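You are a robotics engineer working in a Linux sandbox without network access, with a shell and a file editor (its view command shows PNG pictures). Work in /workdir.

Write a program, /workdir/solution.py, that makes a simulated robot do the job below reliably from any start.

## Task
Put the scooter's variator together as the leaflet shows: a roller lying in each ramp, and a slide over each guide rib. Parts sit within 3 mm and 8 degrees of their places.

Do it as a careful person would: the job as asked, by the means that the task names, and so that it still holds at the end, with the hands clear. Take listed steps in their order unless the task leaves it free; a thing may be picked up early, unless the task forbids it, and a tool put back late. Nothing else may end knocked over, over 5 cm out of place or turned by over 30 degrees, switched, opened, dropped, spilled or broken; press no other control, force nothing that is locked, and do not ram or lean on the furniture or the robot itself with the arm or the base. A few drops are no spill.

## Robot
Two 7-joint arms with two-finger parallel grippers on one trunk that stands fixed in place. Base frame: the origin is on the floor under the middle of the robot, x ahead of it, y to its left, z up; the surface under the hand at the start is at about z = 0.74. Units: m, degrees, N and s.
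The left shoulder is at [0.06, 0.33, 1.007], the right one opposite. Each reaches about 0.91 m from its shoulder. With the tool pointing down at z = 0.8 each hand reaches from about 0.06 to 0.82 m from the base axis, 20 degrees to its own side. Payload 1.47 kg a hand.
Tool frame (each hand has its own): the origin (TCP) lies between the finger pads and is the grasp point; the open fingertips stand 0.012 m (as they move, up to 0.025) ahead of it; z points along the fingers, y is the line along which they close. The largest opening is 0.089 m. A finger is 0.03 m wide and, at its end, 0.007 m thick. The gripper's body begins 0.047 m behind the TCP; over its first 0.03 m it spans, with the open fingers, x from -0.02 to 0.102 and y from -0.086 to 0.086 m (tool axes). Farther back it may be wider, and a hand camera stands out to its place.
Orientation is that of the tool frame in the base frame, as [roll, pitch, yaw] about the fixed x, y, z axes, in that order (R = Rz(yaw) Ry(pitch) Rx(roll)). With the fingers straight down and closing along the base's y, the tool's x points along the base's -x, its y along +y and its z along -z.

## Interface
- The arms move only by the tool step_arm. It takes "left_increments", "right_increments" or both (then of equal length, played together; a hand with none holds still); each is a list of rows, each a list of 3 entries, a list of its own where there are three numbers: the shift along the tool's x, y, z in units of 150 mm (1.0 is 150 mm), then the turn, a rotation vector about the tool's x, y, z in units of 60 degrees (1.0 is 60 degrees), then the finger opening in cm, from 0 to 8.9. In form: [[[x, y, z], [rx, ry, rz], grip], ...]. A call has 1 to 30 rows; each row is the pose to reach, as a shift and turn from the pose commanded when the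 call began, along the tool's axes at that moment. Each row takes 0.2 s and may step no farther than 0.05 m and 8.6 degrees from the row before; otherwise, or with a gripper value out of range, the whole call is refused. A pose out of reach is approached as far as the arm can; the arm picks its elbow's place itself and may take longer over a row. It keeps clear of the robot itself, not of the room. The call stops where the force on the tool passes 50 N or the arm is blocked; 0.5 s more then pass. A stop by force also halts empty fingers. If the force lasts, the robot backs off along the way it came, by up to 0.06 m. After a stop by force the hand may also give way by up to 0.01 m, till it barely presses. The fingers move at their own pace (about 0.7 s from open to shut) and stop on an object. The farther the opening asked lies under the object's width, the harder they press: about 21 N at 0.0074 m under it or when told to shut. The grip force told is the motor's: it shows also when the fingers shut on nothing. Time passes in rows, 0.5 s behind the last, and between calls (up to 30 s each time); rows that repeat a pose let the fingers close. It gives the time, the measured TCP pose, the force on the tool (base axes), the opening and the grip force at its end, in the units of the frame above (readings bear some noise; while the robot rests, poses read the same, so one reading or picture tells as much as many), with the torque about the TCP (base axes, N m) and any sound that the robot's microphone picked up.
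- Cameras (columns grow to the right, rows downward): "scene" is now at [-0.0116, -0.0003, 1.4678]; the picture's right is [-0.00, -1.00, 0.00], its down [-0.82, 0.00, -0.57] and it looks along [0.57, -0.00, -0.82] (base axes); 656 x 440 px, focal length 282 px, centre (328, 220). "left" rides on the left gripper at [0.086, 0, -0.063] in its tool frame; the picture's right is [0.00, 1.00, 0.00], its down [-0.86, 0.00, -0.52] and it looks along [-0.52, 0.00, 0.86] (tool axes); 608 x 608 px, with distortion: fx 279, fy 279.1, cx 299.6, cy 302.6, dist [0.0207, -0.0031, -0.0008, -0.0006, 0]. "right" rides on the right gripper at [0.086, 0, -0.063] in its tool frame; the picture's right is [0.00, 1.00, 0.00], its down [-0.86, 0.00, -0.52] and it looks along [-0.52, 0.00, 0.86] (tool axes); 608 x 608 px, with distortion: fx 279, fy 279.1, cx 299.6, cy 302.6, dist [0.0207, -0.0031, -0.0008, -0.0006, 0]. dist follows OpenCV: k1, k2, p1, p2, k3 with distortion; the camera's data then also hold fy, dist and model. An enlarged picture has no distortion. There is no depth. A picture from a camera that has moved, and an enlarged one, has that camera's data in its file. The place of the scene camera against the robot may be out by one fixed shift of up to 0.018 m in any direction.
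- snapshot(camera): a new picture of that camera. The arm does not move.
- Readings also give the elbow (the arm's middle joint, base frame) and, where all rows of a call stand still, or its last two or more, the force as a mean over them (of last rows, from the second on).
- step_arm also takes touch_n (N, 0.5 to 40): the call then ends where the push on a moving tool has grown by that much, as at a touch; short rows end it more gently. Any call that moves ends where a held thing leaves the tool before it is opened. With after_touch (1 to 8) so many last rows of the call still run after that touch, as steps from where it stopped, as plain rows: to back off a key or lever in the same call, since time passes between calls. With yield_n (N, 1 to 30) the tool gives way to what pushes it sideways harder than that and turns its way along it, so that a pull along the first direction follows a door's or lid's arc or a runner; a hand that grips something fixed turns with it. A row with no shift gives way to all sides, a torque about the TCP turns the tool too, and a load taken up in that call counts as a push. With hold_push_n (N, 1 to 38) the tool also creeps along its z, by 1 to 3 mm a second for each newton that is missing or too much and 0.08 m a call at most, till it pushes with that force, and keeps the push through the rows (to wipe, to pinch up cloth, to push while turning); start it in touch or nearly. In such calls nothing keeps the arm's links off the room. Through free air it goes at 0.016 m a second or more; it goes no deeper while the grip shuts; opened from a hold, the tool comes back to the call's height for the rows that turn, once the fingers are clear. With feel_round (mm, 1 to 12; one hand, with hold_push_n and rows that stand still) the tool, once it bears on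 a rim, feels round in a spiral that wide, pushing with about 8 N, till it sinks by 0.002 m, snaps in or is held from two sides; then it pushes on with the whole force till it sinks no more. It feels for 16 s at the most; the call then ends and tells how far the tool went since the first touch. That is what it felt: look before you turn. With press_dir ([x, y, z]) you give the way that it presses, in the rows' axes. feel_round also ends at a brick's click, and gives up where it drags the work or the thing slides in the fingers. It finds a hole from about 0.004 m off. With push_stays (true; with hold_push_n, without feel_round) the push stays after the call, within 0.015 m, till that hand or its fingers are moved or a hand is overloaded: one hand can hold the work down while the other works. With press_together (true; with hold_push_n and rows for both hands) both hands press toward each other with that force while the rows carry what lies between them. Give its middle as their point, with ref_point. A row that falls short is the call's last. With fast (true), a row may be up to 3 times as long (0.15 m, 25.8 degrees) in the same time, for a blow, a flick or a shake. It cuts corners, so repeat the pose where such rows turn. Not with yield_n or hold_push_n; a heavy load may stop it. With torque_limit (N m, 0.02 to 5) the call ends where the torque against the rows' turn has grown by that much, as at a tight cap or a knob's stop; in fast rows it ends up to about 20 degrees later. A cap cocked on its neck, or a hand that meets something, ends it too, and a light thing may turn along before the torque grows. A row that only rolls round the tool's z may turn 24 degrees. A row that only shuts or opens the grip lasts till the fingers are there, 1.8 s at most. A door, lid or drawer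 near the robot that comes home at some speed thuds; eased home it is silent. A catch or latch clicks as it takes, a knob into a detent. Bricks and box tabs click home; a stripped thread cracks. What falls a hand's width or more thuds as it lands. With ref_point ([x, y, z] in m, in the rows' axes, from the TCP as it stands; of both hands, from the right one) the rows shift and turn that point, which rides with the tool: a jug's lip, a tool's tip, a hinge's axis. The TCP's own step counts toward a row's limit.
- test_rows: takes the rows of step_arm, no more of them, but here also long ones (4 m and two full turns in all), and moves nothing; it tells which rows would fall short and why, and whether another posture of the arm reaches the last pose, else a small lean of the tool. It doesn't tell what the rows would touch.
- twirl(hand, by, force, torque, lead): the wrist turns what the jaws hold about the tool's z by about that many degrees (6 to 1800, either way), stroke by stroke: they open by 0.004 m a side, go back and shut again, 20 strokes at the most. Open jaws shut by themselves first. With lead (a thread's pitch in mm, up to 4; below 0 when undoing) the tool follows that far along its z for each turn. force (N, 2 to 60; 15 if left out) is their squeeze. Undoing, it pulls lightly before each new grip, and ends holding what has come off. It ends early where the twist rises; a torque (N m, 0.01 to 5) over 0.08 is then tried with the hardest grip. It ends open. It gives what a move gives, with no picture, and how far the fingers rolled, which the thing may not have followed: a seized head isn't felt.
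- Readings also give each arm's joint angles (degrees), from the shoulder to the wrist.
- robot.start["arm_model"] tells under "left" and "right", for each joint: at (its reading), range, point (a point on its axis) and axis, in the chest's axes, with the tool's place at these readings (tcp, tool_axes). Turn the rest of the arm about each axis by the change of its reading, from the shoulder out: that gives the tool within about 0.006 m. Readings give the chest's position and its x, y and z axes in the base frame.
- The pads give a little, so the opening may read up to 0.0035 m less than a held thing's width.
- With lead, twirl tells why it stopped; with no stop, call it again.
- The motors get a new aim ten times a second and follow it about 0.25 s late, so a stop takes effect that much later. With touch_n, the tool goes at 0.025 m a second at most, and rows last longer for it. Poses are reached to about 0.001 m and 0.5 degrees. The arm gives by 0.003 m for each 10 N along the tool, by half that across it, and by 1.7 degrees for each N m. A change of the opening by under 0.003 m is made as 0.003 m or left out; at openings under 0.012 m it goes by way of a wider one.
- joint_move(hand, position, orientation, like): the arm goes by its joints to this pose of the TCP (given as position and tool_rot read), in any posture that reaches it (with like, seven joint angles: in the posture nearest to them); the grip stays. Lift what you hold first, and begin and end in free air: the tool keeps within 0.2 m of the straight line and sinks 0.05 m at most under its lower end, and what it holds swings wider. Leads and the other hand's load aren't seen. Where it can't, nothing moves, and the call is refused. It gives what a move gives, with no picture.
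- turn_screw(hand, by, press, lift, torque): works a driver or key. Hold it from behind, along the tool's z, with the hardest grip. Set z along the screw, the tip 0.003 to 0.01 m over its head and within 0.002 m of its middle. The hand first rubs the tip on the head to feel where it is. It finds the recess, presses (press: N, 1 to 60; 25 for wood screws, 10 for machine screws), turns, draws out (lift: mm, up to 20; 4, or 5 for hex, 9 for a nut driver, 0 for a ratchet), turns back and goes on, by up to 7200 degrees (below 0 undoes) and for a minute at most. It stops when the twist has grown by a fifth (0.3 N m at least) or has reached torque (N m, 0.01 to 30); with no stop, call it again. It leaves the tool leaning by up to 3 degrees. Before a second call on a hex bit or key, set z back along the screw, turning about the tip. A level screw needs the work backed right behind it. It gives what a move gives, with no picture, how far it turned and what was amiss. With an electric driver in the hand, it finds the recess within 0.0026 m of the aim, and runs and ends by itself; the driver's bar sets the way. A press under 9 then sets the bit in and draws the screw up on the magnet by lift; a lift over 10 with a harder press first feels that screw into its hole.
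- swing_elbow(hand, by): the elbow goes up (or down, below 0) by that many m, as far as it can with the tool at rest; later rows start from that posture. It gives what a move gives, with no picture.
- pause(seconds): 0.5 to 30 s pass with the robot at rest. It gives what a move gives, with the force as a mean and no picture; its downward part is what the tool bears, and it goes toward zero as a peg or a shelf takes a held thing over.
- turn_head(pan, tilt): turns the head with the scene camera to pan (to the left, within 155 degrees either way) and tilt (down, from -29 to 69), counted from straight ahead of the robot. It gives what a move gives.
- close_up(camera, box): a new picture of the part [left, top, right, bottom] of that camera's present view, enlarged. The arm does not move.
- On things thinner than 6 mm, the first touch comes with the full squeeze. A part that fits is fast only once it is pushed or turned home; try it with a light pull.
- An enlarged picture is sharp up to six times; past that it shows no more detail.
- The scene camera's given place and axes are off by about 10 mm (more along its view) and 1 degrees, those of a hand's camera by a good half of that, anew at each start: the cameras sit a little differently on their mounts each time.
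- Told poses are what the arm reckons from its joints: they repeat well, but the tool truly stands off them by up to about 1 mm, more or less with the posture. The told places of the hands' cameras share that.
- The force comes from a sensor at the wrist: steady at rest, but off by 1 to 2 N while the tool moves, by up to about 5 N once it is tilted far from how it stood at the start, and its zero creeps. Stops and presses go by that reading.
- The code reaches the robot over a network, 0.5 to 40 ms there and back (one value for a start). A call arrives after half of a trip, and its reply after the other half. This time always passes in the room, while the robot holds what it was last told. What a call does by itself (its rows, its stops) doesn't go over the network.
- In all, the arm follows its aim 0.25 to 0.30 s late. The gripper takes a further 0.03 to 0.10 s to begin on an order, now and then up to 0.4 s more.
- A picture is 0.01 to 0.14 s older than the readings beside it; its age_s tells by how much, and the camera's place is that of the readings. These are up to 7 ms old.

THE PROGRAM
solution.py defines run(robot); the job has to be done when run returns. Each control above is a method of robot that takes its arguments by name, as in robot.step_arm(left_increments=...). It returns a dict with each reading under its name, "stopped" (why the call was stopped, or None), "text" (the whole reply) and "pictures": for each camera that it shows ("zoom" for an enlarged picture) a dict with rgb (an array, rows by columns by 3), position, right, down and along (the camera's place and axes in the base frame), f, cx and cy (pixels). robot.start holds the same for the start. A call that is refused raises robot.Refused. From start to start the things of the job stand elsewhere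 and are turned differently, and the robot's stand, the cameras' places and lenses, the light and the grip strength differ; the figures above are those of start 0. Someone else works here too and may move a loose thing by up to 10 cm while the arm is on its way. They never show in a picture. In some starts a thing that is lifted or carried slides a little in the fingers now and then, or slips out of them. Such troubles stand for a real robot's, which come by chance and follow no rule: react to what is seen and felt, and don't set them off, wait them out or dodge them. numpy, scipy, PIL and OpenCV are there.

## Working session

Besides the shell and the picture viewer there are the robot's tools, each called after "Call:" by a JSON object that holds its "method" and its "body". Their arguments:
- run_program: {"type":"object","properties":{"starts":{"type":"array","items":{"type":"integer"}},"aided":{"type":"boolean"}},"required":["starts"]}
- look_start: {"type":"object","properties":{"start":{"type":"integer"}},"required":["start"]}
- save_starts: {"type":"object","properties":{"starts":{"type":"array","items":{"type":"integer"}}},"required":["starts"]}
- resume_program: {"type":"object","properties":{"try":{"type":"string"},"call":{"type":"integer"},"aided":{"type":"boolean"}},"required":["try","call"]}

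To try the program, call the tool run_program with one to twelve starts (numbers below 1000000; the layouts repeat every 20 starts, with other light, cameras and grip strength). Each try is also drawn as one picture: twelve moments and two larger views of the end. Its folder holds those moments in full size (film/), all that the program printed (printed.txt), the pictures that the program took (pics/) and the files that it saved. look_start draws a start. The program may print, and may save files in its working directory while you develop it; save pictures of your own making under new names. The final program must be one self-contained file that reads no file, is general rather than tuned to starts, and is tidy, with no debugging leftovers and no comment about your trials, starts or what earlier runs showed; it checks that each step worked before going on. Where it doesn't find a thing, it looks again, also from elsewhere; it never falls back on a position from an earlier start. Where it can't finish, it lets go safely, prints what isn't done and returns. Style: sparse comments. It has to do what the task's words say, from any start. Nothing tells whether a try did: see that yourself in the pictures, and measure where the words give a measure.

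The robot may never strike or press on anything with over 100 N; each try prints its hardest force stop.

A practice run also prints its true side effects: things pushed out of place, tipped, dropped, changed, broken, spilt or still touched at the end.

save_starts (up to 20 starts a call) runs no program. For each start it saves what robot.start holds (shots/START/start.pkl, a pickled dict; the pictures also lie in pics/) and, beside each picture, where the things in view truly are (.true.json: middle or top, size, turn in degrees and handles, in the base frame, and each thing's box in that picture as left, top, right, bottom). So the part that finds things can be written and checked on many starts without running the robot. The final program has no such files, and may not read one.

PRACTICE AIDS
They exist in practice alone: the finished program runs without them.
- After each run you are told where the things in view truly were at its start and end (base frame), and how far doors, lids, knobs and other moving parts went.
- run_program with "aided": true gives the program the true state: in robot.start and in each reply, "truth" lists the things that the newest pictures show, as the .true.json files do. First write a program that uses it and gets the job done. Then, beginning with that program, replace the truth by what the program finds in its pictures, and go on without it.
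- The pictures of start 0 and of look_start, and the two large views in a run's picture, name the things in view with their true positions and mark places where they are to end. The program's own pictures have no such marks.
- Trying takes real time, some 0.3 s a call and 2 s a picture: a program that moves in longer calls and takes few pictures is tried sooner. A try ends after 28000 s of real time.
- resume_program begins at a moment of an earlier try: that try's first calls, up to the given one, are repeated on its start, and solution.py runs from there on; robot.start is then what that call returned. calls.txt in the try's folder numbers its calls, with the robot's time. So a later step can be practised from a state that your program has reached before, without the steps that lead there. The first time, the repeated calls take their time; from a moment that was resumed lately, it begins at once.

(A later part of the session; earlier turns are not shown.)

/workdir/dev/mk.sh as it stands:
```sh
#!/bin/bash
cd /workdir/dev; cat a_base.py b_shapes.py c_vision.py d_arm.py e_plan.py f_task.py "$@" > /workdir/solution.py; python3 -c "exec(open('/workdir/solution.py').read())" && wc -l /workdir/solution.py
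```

Call:
{"method": "run_program", "body": {"starts": [114,94,46,134,118]}}

```text
start 114: the program ran to its end; ended at 575 s after 313 calls; force stops 0; side effects: none; picture: runs/039_start114/film.png
truly, at the start (base frame, m): green roller middle [0.604, 0.15, 0.757], turned 17.0 degrees; green roller middle [0.337, 0.332, 0.749], turned -163.0 degrees; green roller middle [0.368, 0.421, 0.749], turned 100.0 degrees; green roller middle [0.386, 0.057, 0.749], turned 18.0 degrees; green roller middle [0.609, 0.091, 0.757], turned -128.0 degrees; green roller middle [0.584, 0.376, 0.758], turned -151.0 degrees; steel sleeve middle [0.316, -0.09, 0.752], turned 92.0 degrees; ramp plate middle [0.592, -0.004, 0.758], turned -59.0 degrees; white slide middle [0.404, 0.099, 0.748], turned -179.0 degrees; white slide middle [0.492, -0.195, 0.748], turned -69.0 degrees; white slide middle [0.646, -0.093, 0.748], turned -130.0 degrees; roller board middle [0.516, 0.316, 0.746], turned -92.0 degrees; slide board middle [0.471, -0.082, 0.748], turned -88.0 degrees; orange lead middle [0.419, -0.292, 0.742]; orange plug middle [0.529, -0.268, 0.746], turned -90.0 degrees
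truly, at the end (base frame, m): green roller middle [0.55, 0.092, 0.779], turned 120.0 degrees; green roller middle [0.511, 0.115, 0.779], turned 179.0 degrees; green roller middle [0.524, 0.137, 0.779], turned 121.0 degrees; green roller middle [0.524, 0.093, 0.779], turned 60.0 degrees; green roller middle [0.562, 0.115, 0.779], turned -2.0 degrees; green roller middle [0.55, 0.138, 0.779], turned -120.0 degrees; steel sleeve middle [0.537, 0.115, 0.769], turned 165.0 degrees; ramp plate middle [0.537, 0.115, 0.795], turned -91.0 degrees; white slide middle [0.502, 0.135, 0.794], turned 150.0 degrees; white slide middle [0.537, 0.075, 0.794], turned -90.0 degrees; white slide middle [0.572, 0.135, 0.794], turned 30.0 degrees; perished brown damper middle [0.417, 0.655, 0.753], turned -20.0 degrees; yellow lead middle [0.419, -0.408, 0.742]; white plug middle [0.529, -0.5, 0.746], turned -90.0 degrees; yellow plug middle [0.529, -0.432, 0.746], turned -90.0 degrees; yellow scrap tray middle [0.577, 0.605, 0.757], turned -90.0 degrees
calls 313 cpu 88 seated 11 {}

start 94: the program ran to its end; ended at 539 s after 286 calls; force stops 0; side effects: none; picture: runs/039_start94/film.png
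truly, at the start (base frame, m): green roller middle [0.604, 0.15, 0.757], turned 17.0 degrees; green roller middle [0.337, 0.332, 0.749], turned -163.0 degrees; green roller middle [0.368, 0.421, 0.749], turned 100.0 degrees; green roller middle [0.386, 0.057, 0.749], turned 18.0 degrees; green roller middle [0.609, 0.091, 0.757], turned -128.0 degrees; green roller middle [0.584, 0.376, 0.758], turned -151.0 degrees; steel sleeve middle [0.316, -0.09, 0.752], turned 92.0 degrees; ramp plate middle [0.592, -0.004, 0.758], turned -59.0 degrees; white slide middle [0.404, 0.099, 0.748], turned -179.0 degrees; white slide middle [0.492, -0.195, 0.748], turned -69.0 degrees; white slide middle [0.646, -0.093, 0.748], turned -130.0 degrees; slide board middle [0.471, -0.082, 0.748], turned -88.0 degrees; orange plug middle [0.529, -0.268, 0.746], turned -90.0 degrees; orange lead middle [0.419, -0.292, 0.742]; orange plug middle [0.529, -0.316, 0.746], turned -90.0 degrees; roller board middle [0.516, 0.316, 0.746], turned -92.0 degrees
truly, at the end (base frame, m): green roller middle [0.524, 0.093, 0.779], turned 60.0 degrees; green roller middle [0.524, 0.137, 0.779], turned 120.0 degrees; green roller middle [0.55, 0.137, 0.779], turned 59.0 degrees; green roller middle [0.512, 0.115, 0.779], turned 0.0 degrees; green roller middle [0.55, 0.092, 0.779], turned -59.0 degrees; green roller middle [0.563, 0.115, 0.779], turned 177.0 degrees; steel sleeve middle [0.537, 0.115, 0.769], turned 161.0 degrees; ramp plate middle [0.537, 0.115, 0.795], turned -90.0 degrees; white slide middle [0.503, 0.135, 0.794], turned 151.0 degrees; white slide middle [0.537, 0.075, 0.794], turned -90.0 degrees; white slide middle [0.572, 0.135, 0.794], turned 30.0 degrees; perished brown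 damper middle [0.417, 0.655, 0.753], turned -20.0 degrees; yellow lead middle [0.419, -0.408, 0.742]; white plug middle [0.529, -0.5, 0.746], turned -90.0 degrees; yellow plug middle [0.529, -0.432, 0.746], turned -90.0 degrees; yellow scrap tray middle [0.577, 0.605, 0.757], turned -90.0 degrees
calls 286 cpu 103 seated 11 {'a sleeve is no longer where it was.': 1}

start 46: the program ran to its end; ended at 551 s after 300 calls; force stops 0; side effects: none; picture: runs/039_start46/film.png
truly, at the start (base frame, m): green roller middle [0.762, 0.294, 0.749], turned 74.0 degrees; green roller middle [0.498, 0.254, 0.758], turned 100.0 degrees; green roller middle [0.487, 0.036, 0.749], turned 11.0 degrees; green roller middle [0.506, -0.025, 0.749], turned -102.0 degrees; green roller middle [0.698, 0.303, 0.749], turned 139.0 degrees; green roller middle [0.604, 0.007, 0.757], turned -76.0 degrees; steel sleeve middle [0.459, -0.19, 0.752], turned -87.0 degrees; ramp plate middle [0.694, -0.013, 0.759], turned -17.0 degrees; white slide middle [0.56, -0.3, 0.748], turned -95.0 degrees; white slide middle [0.57, 0.059, 0.756], turned 120.0 degrees; white slide middle [0.529, 0.02, 0.748], turned -145.0 degrees; roller board middle [0.554, 0.279, 0.746], turned -78.0 degrees; slide board middle [0.607, -0.147, 0.748], turned -86.0 degrees; orange lead middle [0.519, -0.342, 0.742]
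truly, at the end (base frame, m): green roller middle [0.663, 0.065, 0.779], turned 0.0 degrees; green roller middle [0.624, 0.088, 0.779], turned 117.0 degrees; green roller middle [0.612, 0.065, 0.779], turned -1.0 degrees; green roller middle [0.624, 0.043, 0.779], turned -120.0 degrees; green roller middle [0.65, 0.087, 0.779], turned 60.0 degrees; green roller middle [0.65, 0.043, 0.779], turned -59.0 degrees; steel sleeve middle [0.637, 0.065, 0.769], turned -95.0 degrees; ramp plate middle [0.637, 0.065, 0.795], turned 30.0 degrees; white slide middle [0.671, 0.085, 0.794], turned 30.0 degrees; white slide middle [0.637, 0.025, 0.794], turned -90.0 degrees; white slide middle [0.602, 0.085, 0.794], turned 150.0 degrees; perished brown damper middle [0.517, 0.605, 0.753], turned -20.0 degrees; yellow lead middle [0.519, -0.458, 0.742]; orange lead middle [0.519, -0.342, 0.742]
calls 300 cpu 94 seated 11 {}

start 134: the program ran to its end; ended at 504 s after 280 calls; force stops 0; side effects: none; picture: runs/039_start134/film.png
truly, at the start (base frame, m): green roller middle [0.604, 0.15, 0.757], turned 17.0 degrees; green roller middle [0.337, 0.332, 0.749], turned -163.0 degrees; green roller middle [0.368, 0.421, 0.749], turned 100.0 degrees; green roller middle [0.386, 0.057, 0.749], turned 18.0 degrees; green roller middle [0.609, 0.091, 0.757], turned -128.0 degrees; green roller middle [0.584, 0.376, 0.758], turned -151.0 degrees; steel sleeve middle [0.316, -0.09, 0.752], turned 92.0 degrees; ramp plate middle [0.592, -0.003, 0.758], turned -59.0 degrees; white slide middle [0.404, 0.1, 0.748], turned -179.0 degrees; white slide middle [0.492, -0.195, 0.748], turned -69.0 degrees; white slide middle [0.646, -0.092, 0.748], turned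 -130.0 degrees; roller board middle [0.516, 0.316, 0.746], turned -92.0 degrees; slide board middle [0.471, -0.082, 0.748], turned -88.0 degrees; orange lead middle [0.419, -0.292, 0.742]; orange plug middle [0.529, -0.268, 0.746], turned -90.0 degrees; yellow scrap tray middle [0.577, 0.605, 0.757], turned -90.0 degrees
truly, at the end (base frame, m): green roller middle [0.55, 0.093, 0.779], turned 121.0 degrees; green roller middle [0.511, 0.115, 0.779], turned -180.0 degrees; green roller middle [0.524, 0.137, 0.779], turned 120.0 degrees; green roller middle [0.524, 0.093, 0.779], turned 60.0 degrees; green roller middle [0.562, 0.115, 0.779], turned 0.0 degrees; green roller middle [0.55, 0.137, 0.779], turned -119.0 degrees; ramp plate middle [0.537, 0.115, 0.795], turned -90.0 degrees; white slide middle [0.502, 0.135, 0.794], turned 150.0 degrees; white slide middle [0.572, 0.135, 0.794], turned 30.0 degrees; white slide middle [0.537, 0.075, 0.794], turned -90.0 degrees; perished brown damper middle [0.417, 0.655, 0.753], turned -20.0 degrees; yellow lead middle [0.419, -0.408, 0.742]; white plug middle [0.529, -0.5, 0.746], turned -90.0 degrees; yellow plug middle [0.529, -0.432, 0.746], turned -90.0 degrees; yellow scrap tray middle [0.577, 0.605, 0.757], turned -90.0 degrees; yellow plug middle [0.529, -0.384, 0.746], turned -90.0 degrees
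calls 280 cpu 82 seated 11 {'a slide is no longer where it was.': 1}

start 118: the program ran to its end; ended at 634 s after 327 calls; force stops 0; side effects: none; picture: runs/039_start118/film.png
truly, at the start (base frame, m): green roller middle [0.704, 0.096, 0.749], turned -18.0 degrees; green roller middle [0.536, -0.09, 0.749], turned 171.0 degrees; green roller middle [0.502, 0.164, 0.758], turned 19.0 degrees; green roller middle [0.581, 0.308, 0.747], turned -37.0 degrees; green roller middle [0.419, 0.137, 0.749], turned 76.0 degrees; green roller middle [0.824, 0.193, 0.749], turned -120.0 degrees; steel sleeve middle [0.62, -0.15, 0.756], turned 156.0 degrees; ramp plate middle [0.623, -0.316, 0.758], turned -15.0 degrees; white slide middle [0.666, 0.049, 0.756], turned 39.0 degrees; white slide middle [0.472, -0.058, 0.748], turned -60.0 degrees; white slide middle [0.448, -0.361, 0.748], turned 148.0 degrees; roller board middle [0.574, 0.204, 0.746], turned -111.0 degrees; slide board middle [0.581, -0.247, 0.748], turned -90.0 degrees; orange lead middle [0.519, -0.442, 0.742]; orange plug middle [0.629, -0.418, 0.746], turned -90.0 degrees; orange plug middle [0.629, -0.466, 0.746], turned -90.0 degrees
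truly, at the end (base frame, m): green roller middle [0.65, -0.057, 0.779], turned 120.0 degrees; green roller middle [0.612, -0.035, 0.779], turned 179.0 degrees; green roller middle [0.624, -0.013, 0.779], turned 120.0 degrees; green roller middle [0.624, -0.057, 0.779], turned 59.0 degrees; green roller middle [0.65, -0.013, 0.779], turned 59.0 degrees; green roller middle [0.662, -0.034, 0.779], turned 0.0 degrees; steel sleeve middle [0.637, -0.035, 0.769], turned -140.0 degrees; ramp plate middle [0.637, -0.035, 0.795], turned 30.0 degrees; white slide middle [0.672, -0.015, 0.794], turned 31.0 degrees; white slide middle [0.603, -0.015, 0.794], turned 150.0 degrees; white slide middle [0.637, -0.075, 0.794], turned -92.0 degrees; perished brown damper middle [0.517, 0.505, 0.753], turned -20.0 degrees; yellow lead middle [0.519, -0.558, 0.742]; orange lead middle [0.519, -0.442, 0.742]; dust cover middle [0.637, 0.705, 0.867], turned -90.0 degrees; sprocket carrier middle [0.637, 0.705, 0.836], turned -90.0 degrees
calls 327 cpu 107 seated 11 {'slip': 1}
```

```bash
cd /workdir; python3 odd.py 039 2>&1 | tail -40; cd dev; ./mk.sh; wc -l ../solution.py; diff ../solution.py final_038.py
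```

```text
[248 c72] examine Slide [537.4 76.3 798.4] up[-0.07, 0.01, 1.0] yaw-90 s0.67 c1.0 d [0.3 1.3 6.1]
[248 c72] note Slide r38.58 a-119.8 z59.76 zaxis-130.6/4.3 yaw-120.4 LOOSE
[251 c73] confirm s0.31 c1.0 d [0. 0. 0.] [-0.1 -0.1 -0.4]
[251 c75] note Slide r38.41 a-120.0 z60.13 zaxis-128.4/4.8 yaw-120.7 LOOSE
[253 c75] close_i s0.62 c1.0 d [ 0.1 0.4 -0. ] [0. 0. 0.7]
[258 c75] inspect s0.66 c1.0 d [-0.5 -1.5 -2.3] [20.4 0.1 0.2]
[258 c76] inspect s0.69 c1.0 d [-0.4 -1.6 -2.4] [20.4 -0.4 1.3]
== 039_start118
[51 c39] inspect s0.65 c1.0 d [0.1 0.2 1.3] [-0.1 -0. -0.1]
[51 c40] inspect s0.65 c1.0 d [0.1 0.2 1.3] [-0.1 0. -0.1]
[53 c40] inspect s0.65 c1.0 d [-0.1 0. 0. ] [ 0.1 -0.1 -0. ]
[53 c41] inspect s0.65 c1.0 d [-0.1 0. 0. ] [ 0.1 -0.1 -0. ]
[121 c56] plan take a roller cost25.0 6.4s left [592. 305.9 768.4] yaw-190 tilt-15 roll0 w18 open30.0 clr2.0
[149 c60] STOP stopped in row 11 (left hand): the held thing left the tool; the commanded pose is now the measured one
[149 c60] TROUBLE the left arm was stopped: stopped in row 11 (left hand): the held thing left the tool; the commanded pose is now the measured one [ 
[206 c84] plan take a roller cost20.3 1.5s left [818.9 195.7 770.4] yaw-211 tilt30 roll-0 w18 open30.0 clr3.4
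[244 c91] confirm s0.64 c1.0 d [-0.1 0.2 -0. ] [-0.8 0. -0. ]
[310 c103] close_i s0.77 c1.0 d [-1.8 -2.2 -0.3] [-0. -0. 0.7]
== 039_start134
[48 c37] close_i s0.43 c1.0 d [-1.1 -1.1 0.1] [-0. -0. -2.8]
[184 c60] close_i s0.60 c1.0 d [-0. -0.1 -0.1] [ 0.1 -0. 1.6]
[225 c65] close_i s0.00 c0.0 d [0. 0. 0.] [-0. -0. 68.5]
[225 c65] TROUBLE a slide is no longer where it was
== 039_start46
[43 c36] close_i s0.72 c1.0 d [-5.1 1.7 0.2] [ 0. -0. -1.]
[98 c55] plan take a roller cost34.1 10.3s right [602.4 -12.1 776. ] yaw-76 tilt60 roll12 w14 open19.0 clr1.0
[107 c56] inspect s0.70 c1.0 d [ 0.4 0.6 -3. ] [-0. 0. -0.]
[158 c66] plan take a roller cost19.5 1.9s left [761.3 292.2 767.1] yaw-17 tilt0 roll0 w18 open26.0 clr3.3
[201 c74] examine Plate [693. -14.4 754.9] up[0.05, 0.11, 0.99] yaw-17 s0.91 c1.0 d [-4.4 -0.6 3.7]
[238 c83] plan take a slide cost16.9 1.8s left [559.2 51.6 782.3] yaw-150 tilt-0 roll0 w12.5 open17.5 clr2.5
[296 c90] confirm s0.64 c1.0 d [-0.1 -0.1 0.1] [ 0.3 -0.3 0.2]
== 039_start94
[41 c36] examine Sleeve [317.2 -90.8 747. ] up[-0.03, 0.99, -0.1] yaw-87 s0.73 c1.0 d [ 2.4 -2.3 -4.3]
[48 c38] close_i s0.27 c1.0 d [-2.9 -1.3 -0. ] [ 0. 0. -0.4]
[48 c38] TROUBLE a sleeve is no longer where it was
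[62 c60] examine Sleeve [318.6 -90.5 743.5] up[-0.02, 0.99, -0.14] yaw-88 s0.59 c1.0 d [ 3.8 -1.9 -7.7]
[67 c65] close_i s0.58 c1.0 d [ 1.6 0.1 -0.1] [-0. 0. 0.1]
[72 c65] inspect s0.91 c1.0 d [-2.6 -0.1 -0.6] [-0. 0.6 0.1]
[77 c67] feel left0.0 err[0.7 1. 0.9] F[3.4, 3.4, -0.6] put a sleeve
[206 c90] close_i s0.62 c1.0 d [ 0.1 -0.3 -0.1] [ 0. -0. -0.3]
1806 /workdir/solution.py
1806 ../solution.py
1629,1632c1629
<         across_sight = norm(np.cross(again.pose.p - part.pose.p, unit(part.pose.p - picture.eye.p)))
<         if again.score > 0.55 and again.pose.near(part.pose, 4.5, 8):
<             tool, part.pose = again.pose @ part.pose.inverse() @ tool, again.pose
<         elif again.score * picture.colour_agreement(again, others) < 0.33 or across_sight > 4:
---
>         if again.score < 0.45 or not again.pose.near(part.pose, 4.5, 8):
1633a1631
>         tool, part.pose = again.pose @ part.pose.inverse() @ tool, again.pose
```

```bash
cd /workdir; sed -n 1600,1660p solution.py; grep -n "debug\|open(\|pickle\|truth" solution.py | head
```

```text
        if guess is None:
            raise Lost(f"a {shape.name} is not to be found")
        bench.loose.remove(guess)
        return self.examine(shape, guess.pose.p, 0.6 * shape.radius)

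    # Handling

    def handle(self, part):
        """Bring a part a step nearer to its seat. A hand's pose counts as failed till it has served."""
        planner = Planner(self.bench, part.shape, part)
        self.bench.failed.append(part.pose)
        plan = decide(planner.nudges(self.arms, self.active) + planner.picks(self.arms, self.active)
                      + planner.drags(self.arms), f"take a {part.shape.name}")
        self.bench.failed[-1] = plan.tool
        if isinstance(plan, Drag):
            self.drag(part, *plan)
        elif isinstance(plan, Nudge):
            self.nudge(part, *plan)
        else:
            self.pick(part, *plan)
            self.put(plan.arm)

    def close_in(self, part, arm, tool, opening):
        """Come close over a part and measure it once more; gives the pose of the hand that suits it now."""
        arm.opening = opening
        self.travel(arm, tool.shifted(35 * approach(tool)))
        picture = arm.look(part.pose.p, part.shape.radius + 10)
        others = self.bench.obstacles(part) + [arm.fingers()]
        again = locate(picture, part.shape, part.pose.p, [part.pose.R], 4, (0.5, 0.5, 0.3, 0.1, 0.1, 2), others)
        across_sight = norm(np.cross(again.pose.p - part.pose.p, unit(part.pose.p - picture.eye.p)))
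        if again.score > 0.55 and again.pose.near(part.pose, 4.5, 8):
            tool, part.pose = again.pose @ part.pose.inverse() @ tool, again.pose
        elif again.score * picture.colour_agreement(again, others) < 0.33 or across_sight > 4:
            raise Trouble(f"a {part.shape.name} is no longer where it was")
        arm.move(tool.shifted(22 * approach(tool)))
        return tool

    def drag(self, part, arm, tool, stroke, shift):
        tool = self.close_in(part, arm, tool, 30)
        arm.set_opening(0)
        if 0.5 < arm.feel(tool.shifted(-3 * EZ), 3) < 5:
            arm.rub(arm.aim.shifted(stroke), 4)
        arm.move(arm.aim.shifted(25 * EZ), stride=5)
        self.bench.loose.remove(part)
        self.examine(part.shape, part.pose.p + shift, 12)

    def nudge(self, part, arm, tool, side):
        """One finger presses a wedged roller's raised end in; a light pinch then lets it sink between the walls."""
        for opening, aside, depth, pinch in ((70, 29.5, 3, ()), (21, 1.7, 0, (11, 15.5))):
            pose = tool.shifted((fingertip(14) - fingertip(opening)) * tool.R[:, 2] - aside * side)
            arm.opening = opening
            self.travel(arm, pose.shifted(35 * EZ))
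            arm.feel(pose.shifted(-depth * EZ), 5)
            for gap in pinch:
                arm.set_opening(gap)
            arm.move(pose.shifted(35 * EZ), stride=6)
        self.bench.loose.remove(part)
        self.examine(ROLLER, part.pose.p, 8)

    def pick(self, part, arm, tool, held, opening, grip):
        bench, shape = self.bench, part.shape
```

Call:
{"method": "run_program", "body": {"starts": [122,124,125,126,129,132,133,135,136,137,138,154]}}

```text
start 122: the program ran to its end; ended at 638 s after 343 calls; force stops 0; side effects: none; picture: runs/040_start122/film.png
truly, at the start (base frame, m): green roller middle [0.584, 0.294, 0.758], turned -60.0 degrees; green roller middle [0.602, 0.31, 0.759], turned -153.0 degrees; green roller middle [0.637, 0.398, 0.749], turned 173.0 degrees; green roller middle [0.475, 0.103, 0.749], turned 66.0 degrees; green roller middle [0.483, 0.398, 0.749], turned 60.0 degrees; green roller middle [0.628, 0.216, 0.758], turned -59.0 degrees; steel sleeve middle [0.386, -0.089, 0.759], turned -9.0 degrees; ramp plate middle [0.641, -0.023, 0.757], turned -153.0 degrees; white slide middle [0.467, 0.158, 0.748], turned 165.0 degrees; white slide middle [0.516, -0.175, 0.757], turned 130.0 degrees; white slide middle [0.713, -0.175, 0.748], turned -113.0 degrees; roller board middle [0.537, 0.278, 0.746], turned -93.0 degrees; slide board middle [0.559, -0.171, 0.748], turned -80.0 degrees; perished brown damper middle [0.467, 0.605, 0.753], turned -20.0 degrees; orange lead middle [0.469, -0.342, 0.742]; orange plug middle [0.579, -0.318, 0.746], turned -90.0 degrees
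truly, at the end (base frame, m): green roller middle [0.574, 0.087, 0.779], turned 24.0 degrees; green roller middle [0.613, 0.066, 0.779], turned -180.0 degrees; green roller middle [0.574, 0.043, 0.779], turned 59.0 degrees; green roller middle [0.562, 0.065, 0.779], turned 1.0 degrees; green roller middle [0.6, 0.087, 0.779], turned 61.0 degrees; green roller middle [0.6, 0.043, 0.779], turned -60.0 degrees; ramp plate middle [0.587, 0.065, 0.795], turned -90.0 degrees; white slide middle [0.553, 0.085, 0.794], turned 149.0 degrees; white slide middle [0.622, 0.085, 0.794], turned 30.0 degrees; white slide middle [0.587, 0.025, 0.794], turned -90.0 degrees; perished brown damper middle [0.467, 0.605, 0.753], turned -20.0 degrees; yellow lead middle [0.469, -0.458, 0.742]; orange lead middle [0.469, -0.342, 0.742]; white plug middle [0.579, -0.55, 0.746], turned -90.0 degrees; dust cover middle [0.587, 0.805, 0.867], turned -90.0 degrees; yellow plug middle [0.579, -0.482, 0.746], turned -90.0 degrees
Trying again, as a roller is no longer where it was.
Trying again, as the right arm was stopped: stopped in row 6 (right hand): the held thing left the tool; the commanded pose is now the measured one.

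start 124: the program ran to its end; ended at 523 s after 274 calls; force stops 0; side effects: none; picture: runs/040_start124/film.png
truly, at the start (base frame, m): green roller middle [0.73, 0.162, 0.749], turned -38.0 degrees; green roller middle [0.512, -0.008, 0.749], turned -177.0 degrees; green roller middle [0.75, 0.272, 0.749], turned 45.0 degrees; green roller middle [0.524, 0.108, 0.749], turned -119.0 degrees; green roller middle [0.674, 0.009, 0.757], turned 64.0 degrees; green roller middle [0.756, 0.345, 0.749], turned 7.0 degrees; steel sleeve middle [0.545, -0.272, 0.759], turned 83.0 degrees; ramp plate middle [0.724, -0.153, 0.756], turned -179.0 degrees; white slide middle [0.672, 0.119, 0.756], turned 40.0 degrees; white slide middle [0.42, -0.164, 0.748], turned -108.0 degrees; white slide middle [0.617, -0.248, 0.748], turned 141.0 degrees; perished brown damper middle [0.517, 0.605, 0.753], turned -20.0 degrees; slide board middle [0.587, -0.135, 0.748], turned -90.0 degrees; dust cover middle [0.637, 0.805, 0.867], turned -90.0 degrees; orange lead middle [0.519, -0.342, 0.742]; sprocket carrier middle [0.637, 0.805, 0.836], turned -90.0 degrees
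truly, at the end (base frame, m): green roller middle [0.65, 0.087, 0.779], turned 62.0 degrees; green roller middle [0.611, 0.065, 0.779], turned 180.0 degrees; green roller middle [0.662, 0.065, 0.779], turned 0.0 degrees; ramp plate middle [0.637, 0.065, 0.795], turned 150.0 degrees; white slide middle [0.671, 0.085, 0.794], turned 30.0 degrees; white slide middle [0.637, 0.025, 0.794], turned -90.0 degrees; white slide middle [0.602, 0.085, 0.794], turned 150.0 degrees; perished brown damper middle [0.517, 0.605, 0.753], turned -20.0 degrees; yellow lead middle [0.519, -0.458, 0.742]; orange lead middle [0.519, -0.342, 0.742]

start 125: the program ran to its end; ended at 589 s after 300 calls; force stops 0; side effects: none; picture: runs/040_start125/film.png
truly, at the start (base frame, m): green roller middle [0.394, 0.132, 0.758], turned -97.0 degrees; green roller middle [0.575, 0.077, 0.749], turned -131.0 degrees; green roller middle [0.35, 0.075, 0.749], turned 105.0 degrees; green roller middle [0.508, 0.297, 0.749], turned -12.0 degrees; green roller middle [0.375, -0.009, 0.749], turned 91.0 degrees; green roller middle [0.596, -0.097, 0.749], turned 146.0 degrees; steel sleeve middle [0.3, -0.344, 0.759], turned 15.0 degrees; ramp plate middle [0.522, -0.262, 0.763], turned -23.0 degrees; white slide middle [0.414, -0.366, 0.748], turned -51.0 degrees; white slide middle [0.523, 0.026, 0.756], turned -100.0 degrees; white slide middle [0.514, -0.095, 0.756], turned -75.0 degrees; slide board middle [0.445, -0.222, 0.748], turned -93.0 degrees; roller board middle [0.474, 0.192, 0.746], turned -97.0 degrees; orange plug middle [0.479, -0.418, 0.746], turned -90.0 degrees; orange lead middle [0.369, -0.442, 0.742]; orange plug middle [0.479, -0.466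, 0.746], turned -90.0 degrees
truly, at the end (base frame, m): green roller middle [0.5, -0.013, 0.779], turned -121.0 degrees; green roller middle [0.474, -0.057, 0.779], turned -120.0 degrees; green roller middle [0.461, -0.035, 0.779], turned -180.0 degrees; green roller middle [0.513, -0.035, 0.779], turned 0.0 degrees; green roller middle [0.474, -0.012, 0.779], turned 121.0 degrees; green roller middle [0.5, -0.057, 0.779], turned 119.0 degrees; ramp plate middle [0.487, -0.035, 0.795], turned 30.0 degrees; white slide middle [0.487, -0.075, 0.794], turned -90.0 degrees; white slide middle [0.522, -0.015, 0.794], turned 30.0 degrees; white slide middle [0.453, -0.015, 0.794], turned 150.0 degrees; dust cover middle [0.487, 0.705, 0.867], turned -90.0 degrees; perished brown damper middle [0.367, 0.505, 0.753], turned -20.0 degrees; yellow lead middle [0.369, -0.558, 0.742]; sprocket carrier middle [0.487, 0.705, 0.836], turned -90.0 degrees; orange lead middle [0.369, -0.442, 0.742]; yellow plug middle [0.479, -0.582, 0.746], turned -90.0 degrees
Trying again, as the fingers met something beside a sleeve.

start 126: the program ran to its end; ended at 605 s after 316 calls; force stops 0; side effects: none; picture: runs/040_start126/film.png
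truly, at the start (base frame, m): green roller middle [0.762, 0.293, 0.749], turned 74.0 degrees; green roller middle [0.498, 0.254, 0.758], turned 100.0 degrees; green roller middle [0.487, 0.036, 0.749], turned 11.0 degrees; green roller middle [0.506, -0.025, 0.749], turned -102.0 degrees; green roller middle [0.698, 0.303, 0.749], turned 139.0 degrees; green roller middle [0.604, 0.007, 0.757], turned -76.0 degrees; steel sleeve middle [0.459, -0.19, 0.752], turned -87.0 degrees; ramp plate middle [0.694, -0.014, 0.759], turned -17.0 degrees; white slide middle [0.56, -0.3, 0.748], turned -95.0 degrees; white slide middle [0.57, 0.059, 0.756], turned 120.0 degrees; white slide middle [0.529, 0.02, 0.748], turned -145.0 degrees; roller board middle [0.554, 0.279, 0.746], turned -78.0 degrees; orange lead middle [0.519, -0.342, 0.742]; slide board middle [0.607, -0.147, 0.748], turned -86.0 degrees
truly, at the end (base frame, m): green roller middle [0.663, 0.065, 0.779], turned -1.0 degrees; green roller middle [0.625, 0.087, 0.779], turned 120.0 degrees; green roller middle [0.611, 0.065, 0.779], turned 0.0 degrees; green roller middle [0.624, 0.043, 0.779], turned -121.0 degrees; green roller middle [0.65, 0.088, 0.779], turned 59.0 degrees; green roller middle [0.65, 0.043, 0.779], turned -60.0 degrees; steel sleeve middle [0.637, 0.065, 0.769], turned -96.0 degrees; ramp plate middle [0.637, 0.065, 0.795], turned 30.0 degrees; white slide middle [0.637, 0.025, 0.794], turned -90.0 degrees; white slide middle [0.671, 0.085, 0.794], turned 30.0 degrees; white slide middle [0.602, 0.085, 0.794], turned 150.0 degrees; perished brown damper middle [0.517, 0.605, 0.753], turned -20.0 degrees; yellow lead middle [0.519, -0.458, 0.742]; orange lead middle [0.519, -0.342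, 0.742]
Trying again, as a roller is no longer where it was.

start 129: the program ran to its end; ended at 529 s after 292 calls; force stops 0; side effects: none; picture: runs/040_start129/film.png
truly, at the start (base frame, m): green roller middle [0.496, 0.271, 0.758], turned 61.0 degrees; green roller middle [0.656, 0.316, 0.749], turned -113.0 degrees; green roller middle [0.438, 0.407, 0.758], turned 142.0 degrees; green roller middle [0.722, 0.423, 0.749], turned -164.0 degrees; green roller middle [0.484, 0.308, 0.758], turned -132.0 degrees; green roller middle [0.532, 0.23, 0.749], turned 152.0 degrees; steel sleeve middle [0.347, 0.108, 0.759], turned 144.0 degrees; ramp plate middle [0.59, -0.049, 0.76], turned 170.0 degrees; white slide middle [0.317, 0.159, 0.748], turned -158.0 degrees; white slide middle [0.435, 0.177, 0.748], turned 22.0 degrees; white slide middle [0.633, 0.151, 0.746], turned 0.0 degrees; slide board middle [0.529, -0.127, 0.748], turned -71.0 degrees; perished brown damper middle [0.417, 0.655, 0.753], turned -20.0 degrees; roller board middle [0.465, 0.339, 0.746], turned -87.0 degrees; yellow scrap tray middle [0.577, 0.605, 0.757], turned -90.0 degrees; orange plug middle [0.529, -0.268, 0.746], turned -90.0 degrees
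truly, at the end (base frame, m): green roller middle [0.55, 0.137, 0.779], turned 60.0 degrees; green roller middle [0.524, 0.093, 0.779], turned -121.0 degrees; green roller middle [0.524, 0.137, 0.779], turned 121.0 degrees; green roller middle [0.55, 0.093, 0.779], turned 123.0 degrees; green roller middle [0.511, 0.115, 0.779], turned 180.0 degrees; green roller middle [0.562, 0.115, 0.779], turned 180.0 degrees; steel sleeve middle [0.537, 0.115, 0.769], turned 155.0 degrees; ramp plate middle [0.537, 0.115, 0.795], turned 150.0 degrees; white slide middle [0.502, 0.135, 0.794], turned 150.0 degrees; white slide middle [0.571, 0.135, 0.794], turned 28.0 degrees; white slide middle [0.537, 0.075, 0.794], turned -90.0 degrees; perished brown damper middle [0.417, 0.655, 0.753], turned -20.0 degrees; yellow lead middle [0.419, -0.408, 0.742]; white plug middle [0.529, -0.5, 0.746], turned -90.0 degrees; yellow plug middle [0.529, -0.432, 0.746], turned -90.0 degrees; roller board middle [0.465, 0.339, 0.746], turned -87.0 degrees

start 132: the program ran to its end; ended at 519 s after 276 calls; force stops 0; side effects: none; picture: runs/040_start132/film.png
truly, at the start (base frame, m): green roller middle [0.353, 0.004, 0.749], turned -162.0 degrees; green roller middle [0.636, 0.249, 0.749], turned 92.0 degrees; green roller middle [0.386, 0.119, 0.747], turned -24.0 degrees; green roller middle [0.294, 0.177, 0.749], turned -99.0 degrees; green roller middle [0.269, 0.114, 0.749], turned 21.0 degrees; green roller middle [0.355, -0.04, 0.749], turned 25.0 degrees; steel sleeve middle [0.512, -0.064, 0.767], turned 34.0 degrees; ramp plate middle [0.418, -0.329, 0.749], turned -132.0 degrees; white slide middle [0.373, 0.209, 0.757], turned -141.0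 degrees; white slide middle [0.334, 0.085, 0.748], turned 102.0 degrees; white slide middle [0.301, -0.034, 0.748], turned 104.0 degrees; roller board middle [0.453, 0.211, 0.746], turned -89.0 degrees; slide board middle [0.449, -0.198, 0.748], turned -85.0 degrees; leaflet middle [0.712, -0.083, 0.873], turned -88.0 degrees; orange plug middle [0.479, -0.368, 0.748], turned -90.0 degrees; orange lead middle [0.369, -0.392, 0.742]
truly, at the end (base frame, m): green roller middle [0.474, -0.007, 0.779], turned -121.0 degrees; green roller middle [0.512, 0.015, 0.779], turned 0.0 degrees; green roller middle [0.5, 0.037, 0.779], turned 59.0 degrees; green roller middle [0.5, -0.007, 0.779], turned -61.0 degrees; green roller middle [0.474, 0.038, 0.779], turned 119.0 degrees; green roller middle [0.462, 0.015, 0.779], turned 0.0 degrees; steel sleeve middle [0.487, 0.015, 0.769], turned 47.0 degrees; ramp plate middle [0.487, 0.015, 0.795], turned -90.0 degrees; white slide middle [0.487, -0.024, 0.794], turned -90.0 degrees; white slide middle [0.522, 0.035, 0.794], turned 30.0 degrees; white slide middle [0.452, 0.035, 0.794], turned 150.0 degrees; perished brown damper middle [0.367, 0.555, 0.753], turned -20.0 degrees; yellow lead middle [0.369, -0.508, 0.742]; dust cover middle [0.487, 0.755, 0.867], turned -90.0 degrees; sprocket carrier middle [0.487, 0.755, 0.836], turned -90.0 degrees; orange lead middle [0.369, -0.392, 0.742]

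start 133: the program ran to its end; ended at 604 s after 316 calls; force stops 0; side effects: none; picture: runs/040_start133/film.png
truly, at the start (base frame, m): green roller middle [0.265, -0.083, 0.749], turned -178.0 degrees; green roller middle [0.269, -0.007, 0.749], turned -57.0 degrees; green roller middle [0.452, 0.297, 0.749], turned -153.0 degrees; green roller middle [0.534, 0.079, 0.749], turned -136.0 degrees; green roller middle [0.271, 0.026, 0.749], turned -171.0 degrees; green roller middle [0.607, 0.194, 0.749], turned 80.0 degrees; steel sleeve middle [0.228, -0.231, 0.759], turned 124.0 degrees; ramp plate middle [0.505, -0.24, 0.759], turned 170.0 degrees; white slide middle [0.322, -0.069, 0.748], turned 107.0 degrees; white slide middle [0.397, -0.092, 0.756], turned -74.0 degrees; white slide middle [0.32, -0.109, 0.748], turned -96.0 degrees; slide board middle [0.389, -0.234, 0.748], turned -85.0 degrees; orange plug middle [0.429, -0.418, 0.746], turned -90.0 degrees; roller board middle [0.387, 0.165, 0.746], turned -90.0 degrees; orange lead middle [0.319, -0.442, 0.742]; orange plug middle [0.429, -0.466, 0.746], turned -90.0 degrees
truly, at the end (base frame, m): green roller middle [0.45, -0.057, 0.779], turned -59.0 degrees; green roller middle [0.424, -0.013, 0.779], turned -61.0 degrees; green roller middle [0.45, -0.012, 0.779], turned -120.0 degrees; green roller middle [0.462, -0.035, 0.779], turned -178.0 degrees; green roller middle [0.412, -0.035, 0.779], turned 180.0 degrees; green roller middle [0.424, -0.057, 0.779], turned -120.0 degrees; ramp plate middle [0.437, -0.035, 0.795], turned 150.0 degrees; white slide middle [0.402, -0.015, 0.794], turned 150.0 degrees; white slide middle [0.472, -0.014, 0.794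], turned 30.0 degrees; white slide middle [0.437, -0.075, 0.794], turned -90.0 degrees; dust cover middle [0.437, 0.705, 0.867], turned -90.0 degrees; sprocket carrier middle [0.437, 0.705, 0.836], turned -90.0 degrees; perished brown damper middle [0.317, 0.505, 0.753], turned -20.0 degrees; yellow lead middle [0.319, -0.558, 0.742]; orange lead middle [0.319, -0.442, 0.742]; yellow plug middle [0.429, -0.582, 0.746], turned -90.0 degrees
Trying again, as the fingers missed a roller.
Trying again, as the left arm was stopped: stopped in row 10 (left hand): the held thing left the tool; the commanded pose is now the measured one.

start 135: the program ran to its end; ended at 639 s after 337 calls; force stops 0; side effects: none; picture: runs/040_start135/film.png
truly, at the start (base frame, m): green roller middle [0.557, 0.16, 0.749], turned 86.0 degrees; green roller middle [0.419, 0.097, 0.758], turned -108.0 degrees; green roller middle [0.486, -0.143, 0.749], turned -122.0 degrees; green roller middle [0.411, 0.078, 0.747], turned -168.0 degrees; green roller middle [0.291, 0.161, 0.749], turned 86.0 degrees; green roller middle [0.298, 0.018, 0.749], turned 49.0 degrees; steel sleeve middle [0.358, -0.102, 0.759], turned 20.0 degrees; ramp plate middle [0.424, -0.336, 0.753], turned -65.0 degrees; white slide middle [0.576, -0.003, 0.746], turned -76.0 degrees; white slide middle [0.356, -0.051, 0.748], turned -112.0 degrees; white slide middle [0.272, -0.168, 0.748], turned 176.0 degrees; slide board middle [0.437, -0.235, 0.748], turned -90.0 degrees; roller board middle [0.437, 0.165, 0.746], turned -90.0 degrees; orange plug middle [0.479, -0.418, 0.746], turned -90.0 degrees; orange lead middle [0.369, -0.442, 0.742]; orange plug middle [0.479, -0.466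, 0.746], turned -90.0 degrees
truly, at the end (base frame, m): green roller middle [0.513, -0.035, 0.779], turned 0.0 degrees; green roller middle [0.461, -0.035, 0.779], turned 179.0 degrees; green roller middle [0.5, -0.057, 0.779], turned 121.0 degrees; green roller middle [0.5, -0.012, 0.779], turned 59.0 degrees; green roller middle [0.474, -0.012, 0.779], turned 121.0 degrees; green roller middle [0.474, -0.057, 0.779], turned 59.0 degrees; steel sleeve middle [0.487, -0.035, 0.769], turned 16.0 degrees; ramp plate middle [0.487, -0.035, 0.795], turned 30.0 degrees; white slide middle [0.521, -0.015, 0.794], turned 30.0 degrees; white slide middle [0.452, -0.015, 0.794], turned 150.0 degrees; white slide middle [0.487, -0.075, 0.794], turned -90.0 degrees; dust cover middle [0.487, 0.705, 0.867], turned -90.0 degrees; perished brown damper middle [0.367, 0.505, 0.753], turned -20.0 degrees; yellow lead middle [0.369, -0.558, 0.742]; sprocket carrier middle [0.487, 0.705, 0.836], turned -90.0 degrees; orange lead middle [0.369, -0.442, 0.742]

start 136: the program ran to its end; ended at 476 s after 252 calls; force stops 0; side effects: none; picture: runs/040_start136/film.png
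truly, at the start (base frame, m): green roller middle [0.218, -0.121, 0.749], turned -21.0 degrees; green roller middle [0.245, 0.027, 0.749], turned -164.0 degrees; green roller middle [0.521, 0.118, 0.749], turned -124.0 degrees; green roller middle [0.324, 0.279, 0.749], turned 31.0 degrees; green roller middle [0.518, 0.058, 0.749], turned -40.0 degrees; green roller middle [0.286, 0.076, 0.749], turned -143.0 degrees; steel sleeve middle [0.306, -0.067, 0.759], turned 143.0 degrees; ramp plate middle [0.447, -0.18, 0.76], turned 158.0 degrees; white slide middle [0.307, 0.015, 0.748], turned -99.0 degrees; white slide middle [0.226, 0.129, 0.748], turned -114.0 degrees; white slide middle [0.312, -0.026, 0.748], turned 70.0 degrees; roller board middle [0.387, 0.165, 0.746], turned -90.0 degrees; slide board middle [0.338, -0.231, 0.748], turned -90.0 degrees; leaflet middle [0.663, -0.03, 0.873], turned -92.0 degrees; orange plug middle [0.429, -0.418, 0.746], turned -90.0 degrees; yellow scrap tray middle [0.477, 0.455, 0.757], turned -90.0 degrees
truly, at the end (base frame, m): green roller middle [0.411, -0.035, 0.779], turned -179.0 degrees; green roller middle [0.463, -0.035, 0.779], turned -180.0 degrees; green roller middle [0.45, -0.057, 0.779], turned 120.0 degrees; green roller middle [0.45, -0.012, 0.779], turned -120.0 degrees; green roller middle [0.424, -0.013, 0.779], turned -60.0 degrees; steel sleeve middle [0.437, -0.035, 0.769], turned 141.0 degrees; ramp plate middle [0.437, -0.035, 0.795], turned 150.0 degrees; white slide middle [0.437, -0.074, 0.794], turned -90.0 degrees; white slide middle [0.471, -0.015, 0.794], turned 30.0 degrees; white slide middle [0.402, -0.015, 0.794], turned 150.0 degrees; dust cover middle [0.437, 0.705, 0.867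], turned -90.0 degrees; sprocket carrier middle [0.437, 0.705, 0.836], turned -90.0 degrees; perished brown damper middle [0.317, 0.505, 0.753], turned -20.0 degrees; yellow lead middle [0.319, -0.558, 0.742]; orange lead middle [0.319, -0.442, 0.742]; yellow plug middle [0.429, -0.582, 0.746], turned -90.0 degrees

start 137: the program ran to its end; ended at 503 s after 256 calls; force stops 0; side effects: none; picture: runs/040_start137/film.png
truly, at the start (base frame, m): green roller middle [0.527, 0.266, 0.749], turned -140.0 degrees; green roller middle [0.531, -0.005, 0.749], turned -17.0 degrees; green roller middle [0.271, 0.132, 0.749], turned 9.0 degrees; green roller middle [0.52, 0.16, 0.749], turned 17.0 degrees; green roller middle [0.388, 0.172, 0.758], turned 99.0 degrees; green roller middle [0.261, 0.022, 0.749], turned -16.0 degrees; steel sleeve middle [0.329, -0.046, 0.759], turned 118.0 degrees; ramp plate middle [0.391, -0.333, 0.754], turned 49.0 degrees; white slide middle [0.319, -0.105, 0.748], turned -127.0 degrees; white slide middle [0.266, -0.287, 0.748], turned -142.0 degrees; white slide middle [0.272, -0.058, 0.748], turned 59.0 degrees; slide board middle [0.418, -0.237, 0.748], turned -87.0 degrees; roller board middle [0.387, 0.165, 0.746], turned -90.0 degrees; yellow scrap tray middle [0.477, 0.455, 0.757], turned -90.0 degrees; leaflet middle [0.662, 0.042, 0.873], turned -90.0 degrees; perished brown damper middle [0.317, 0.505, 0.753], turned -20.0 degrees
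truly, at the end (base frame, m): green roller middle [0.462, -0.035, 0.779], turned -180.0 degrees; green roller middle [0.424, -0.057, 0.779], turned 61.0 degrees; green roller middle [0.45, -0.013, 0.779], turned 60.0 degrees; green roller middle [0.412, -0.035, 0.779], turned 0.0 degrees; green roller middle [0.424, -0.012, 0.779], turned 121.0 degrees; green roller middle [0.45, -0.057, 0.779], turned -62.0 degrees; steel sleeve middle [0.437, -0.035, 0.769], turned 110.0 degrees; ramp plate middle [0.437, -0.035, 0.795], turned 150.0 degrees; white slide middle [0.472, -0.015, 0.794], turned 30.0 degrees; white slide middle [0.437, -0.075, 0.794], turned -90.0 degrees; white slide middle [0.403, -0.015, 0.794], turned 151.0 degrees; dust cover middle [0.437, 0.705, 0.867], turned -90.0 degrees; sprocket carrier middle [0.437, 0.705, 0.836], turned -90.0 degrees; black damper middle [0.437, 0.667, 0.815], turned -90.0 degrees; perished brown damper middle [0.317, 0.505, 0.753], turned -20.0 degrees; yellow lead middle [0.319, -0.558, 0.742]

start 138: the program ran to its end; ended at 581 s after 309 calls; force stops 0; side effects: none; picture: runs/040_start138/film.png
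truly, at the start (base frame, m): green roller middle [0.704, 0.096, 0.749], turned -18.0 degrees; green roller middle [0.536, -0.09, 0.749], turned 171.0 degrees; green roller middle [0.502, 0.164, 0.758], turned 19.0 degrees; green roller middle [0.581, 0.308, 0.747], turned -37.0 degrees; green roller middle [0.419, 0.137, 0.749], turned 76.0 degrees; green roller middle [0.824, 0.193, 0.749], turned -120.0 degrees; steel sleeve middle [0.62, -0.15, 0.756], turned 156.0 degrees; ramp plate middle [0.623, -0.316, 0.758], turned -15.0 degrees; white slide middle [0.666, 0.049, 0.756], turned 39.0 degrees; white slide middle [0.472, -0.058, 0.748], turned -60.0 degrees; white slide middle [0.448, -0.361, 0.748], turned 148.0 degrees; roller board middle [0.574, 0.204, 0.746], turned -111.0 degrees; slide board middle [0.581, -0.247, 0.748], turned -90.0 degrees; orange lead middle [0.519, -0.442, 0.742]; orange plug middle [0.629, -0.418, 0.746], turned -90.0 degrees
truly, at the end (base frame, m): green roller middle [0.662, -0.034, 0.779], turned 0.0 degrees; green roller middle [0.624, -0.057, 0.779], turned 151.0 degrees; green roller middle [0.612, -0.035, 0.779], turned 0.0 degrees; green roller middle [0.649, -0.012, 0.779], turned -121.0 degrees; green roller middle [0.624, -0.012, 0.779], turned 120.0 degrees; green roller middle [0.65, -0.057, 0.779], turned 120.0 degrees; steel sleeve middle [0.637, -0.035, 0.769], turned -166.0 degrees; ramp plate middle [0.637, -0.035, 0.795], turned 30.0 degrees; white slide middle [0.672, -0.015, 0.794], turned 31.0 degrees; white slide middle [0.637, -0.075, 0.794], turned -88.0 degrees; white slide middle [0.603, -0.015, 0.794], turned 150.0 degrees; perished brown damper middle [0.517, 0.505, 0.753], turned -20.0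 degrees; yellow lead middle [0.519, -0.558, 0.742]; orange lead middle [0.519, -0.442, 0.742]; dust cover middle [0.637, 0.705, 0.867], turned -90.0 degrees; sprocket carrier middle [0.637, 0.705, 0.836], turned -90.0 degrees

start 154: the program ran to its end; ended at 492 s after 266 calls; force stops 0; side effects: none; picture: runs/040_start154/film.png
truly, at the start (base frame, m): green roller middle [0.604, 0.15, 0.757], turned 17.0 degrees; green roller middle [0.337, 0.332, 0.749], turned -163.0 degrees; green roller middle [0.368, 0.421, 0.749], turned 100.0 degrees; green roller middle [0.386, 0.057, 0.749], turned 18.0 degrees; green roller middle [0.609, 0.091, 0.757], turned -128.0 degrees; green roller middle [0.584, 0.376, 0.758], turned -151.0 degrees; steel sleeve middle [0.316, -0.09, 0.752], turned 92.0 degrees; ramp plate middle [0.592, -0.003, 0.758], turned -59.0 degrees; white slide middle [0.404, 0.1, 0.748], turned -179.0 degrees; white slide middle [0.492, -0.195, 0.748], turned -69.0 degrees; white slide middle [0.646, -0.092, 0.748], turned -130.0 degrees; roller board middle [0.516, 0.316, 0.746], turned -92.0 degrees; slide board middle [0.471, -0.082, 0.748], turned -88.0 degrees; orange lead middle [0.419, -0.292, 0.742]; orange plug middle [0.529, -0.268, 0.746], turned -90.0 degrees; yellow scrap tray middle [0.577, 0.605, 0.757], turned -90.0 degrees
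truly, at the end (base frame, m): green roller middle [0.55, 0.138, 0.779], turned -121.0 degrees; green roller middle [0.511, 0.115, 0.779], turned 180.0 degrees; green roller middle [0.525, 0.137, 0.779], turned 121.0 degrees; green roller middle [0.524, 0.093, 0.779], turned 58.0 degrees; green roller middle [0.55, 0.093, 0.779], turned -59.0 degrees; green roller middle [0.562, 0.115, 0.779], turned 180.0 degrees; ramp plate middle [0.537, 0.115, 0.795], turned -90.0 degrees; white slide middle [0.502, 0.135, 0.794], turned 150.0 degrees; white slide middle [0.537, 0.075, 0.794], turned -90.0 degrees; white slide middle [0.571, 0.135, 0.794], turned 30.0 degrees; perished brown damper middle [0.417, 0.655, 0.753], turned -20.0 degrees; yellow lead middle [0.419, -0.408, 0.742]; white plug middle [0.529, -0.5, 0.746], turned -90.0 degrees; yellow plug middle [0.529, -0.432, 0.746], turned -90.0 degrees; yellow scrap tray middle [0.577, 0.605, 0.757], turned -90.0 degrees; yellow plug middle [0.529, -0.384, 0.746], turned -90.0 degrees
```

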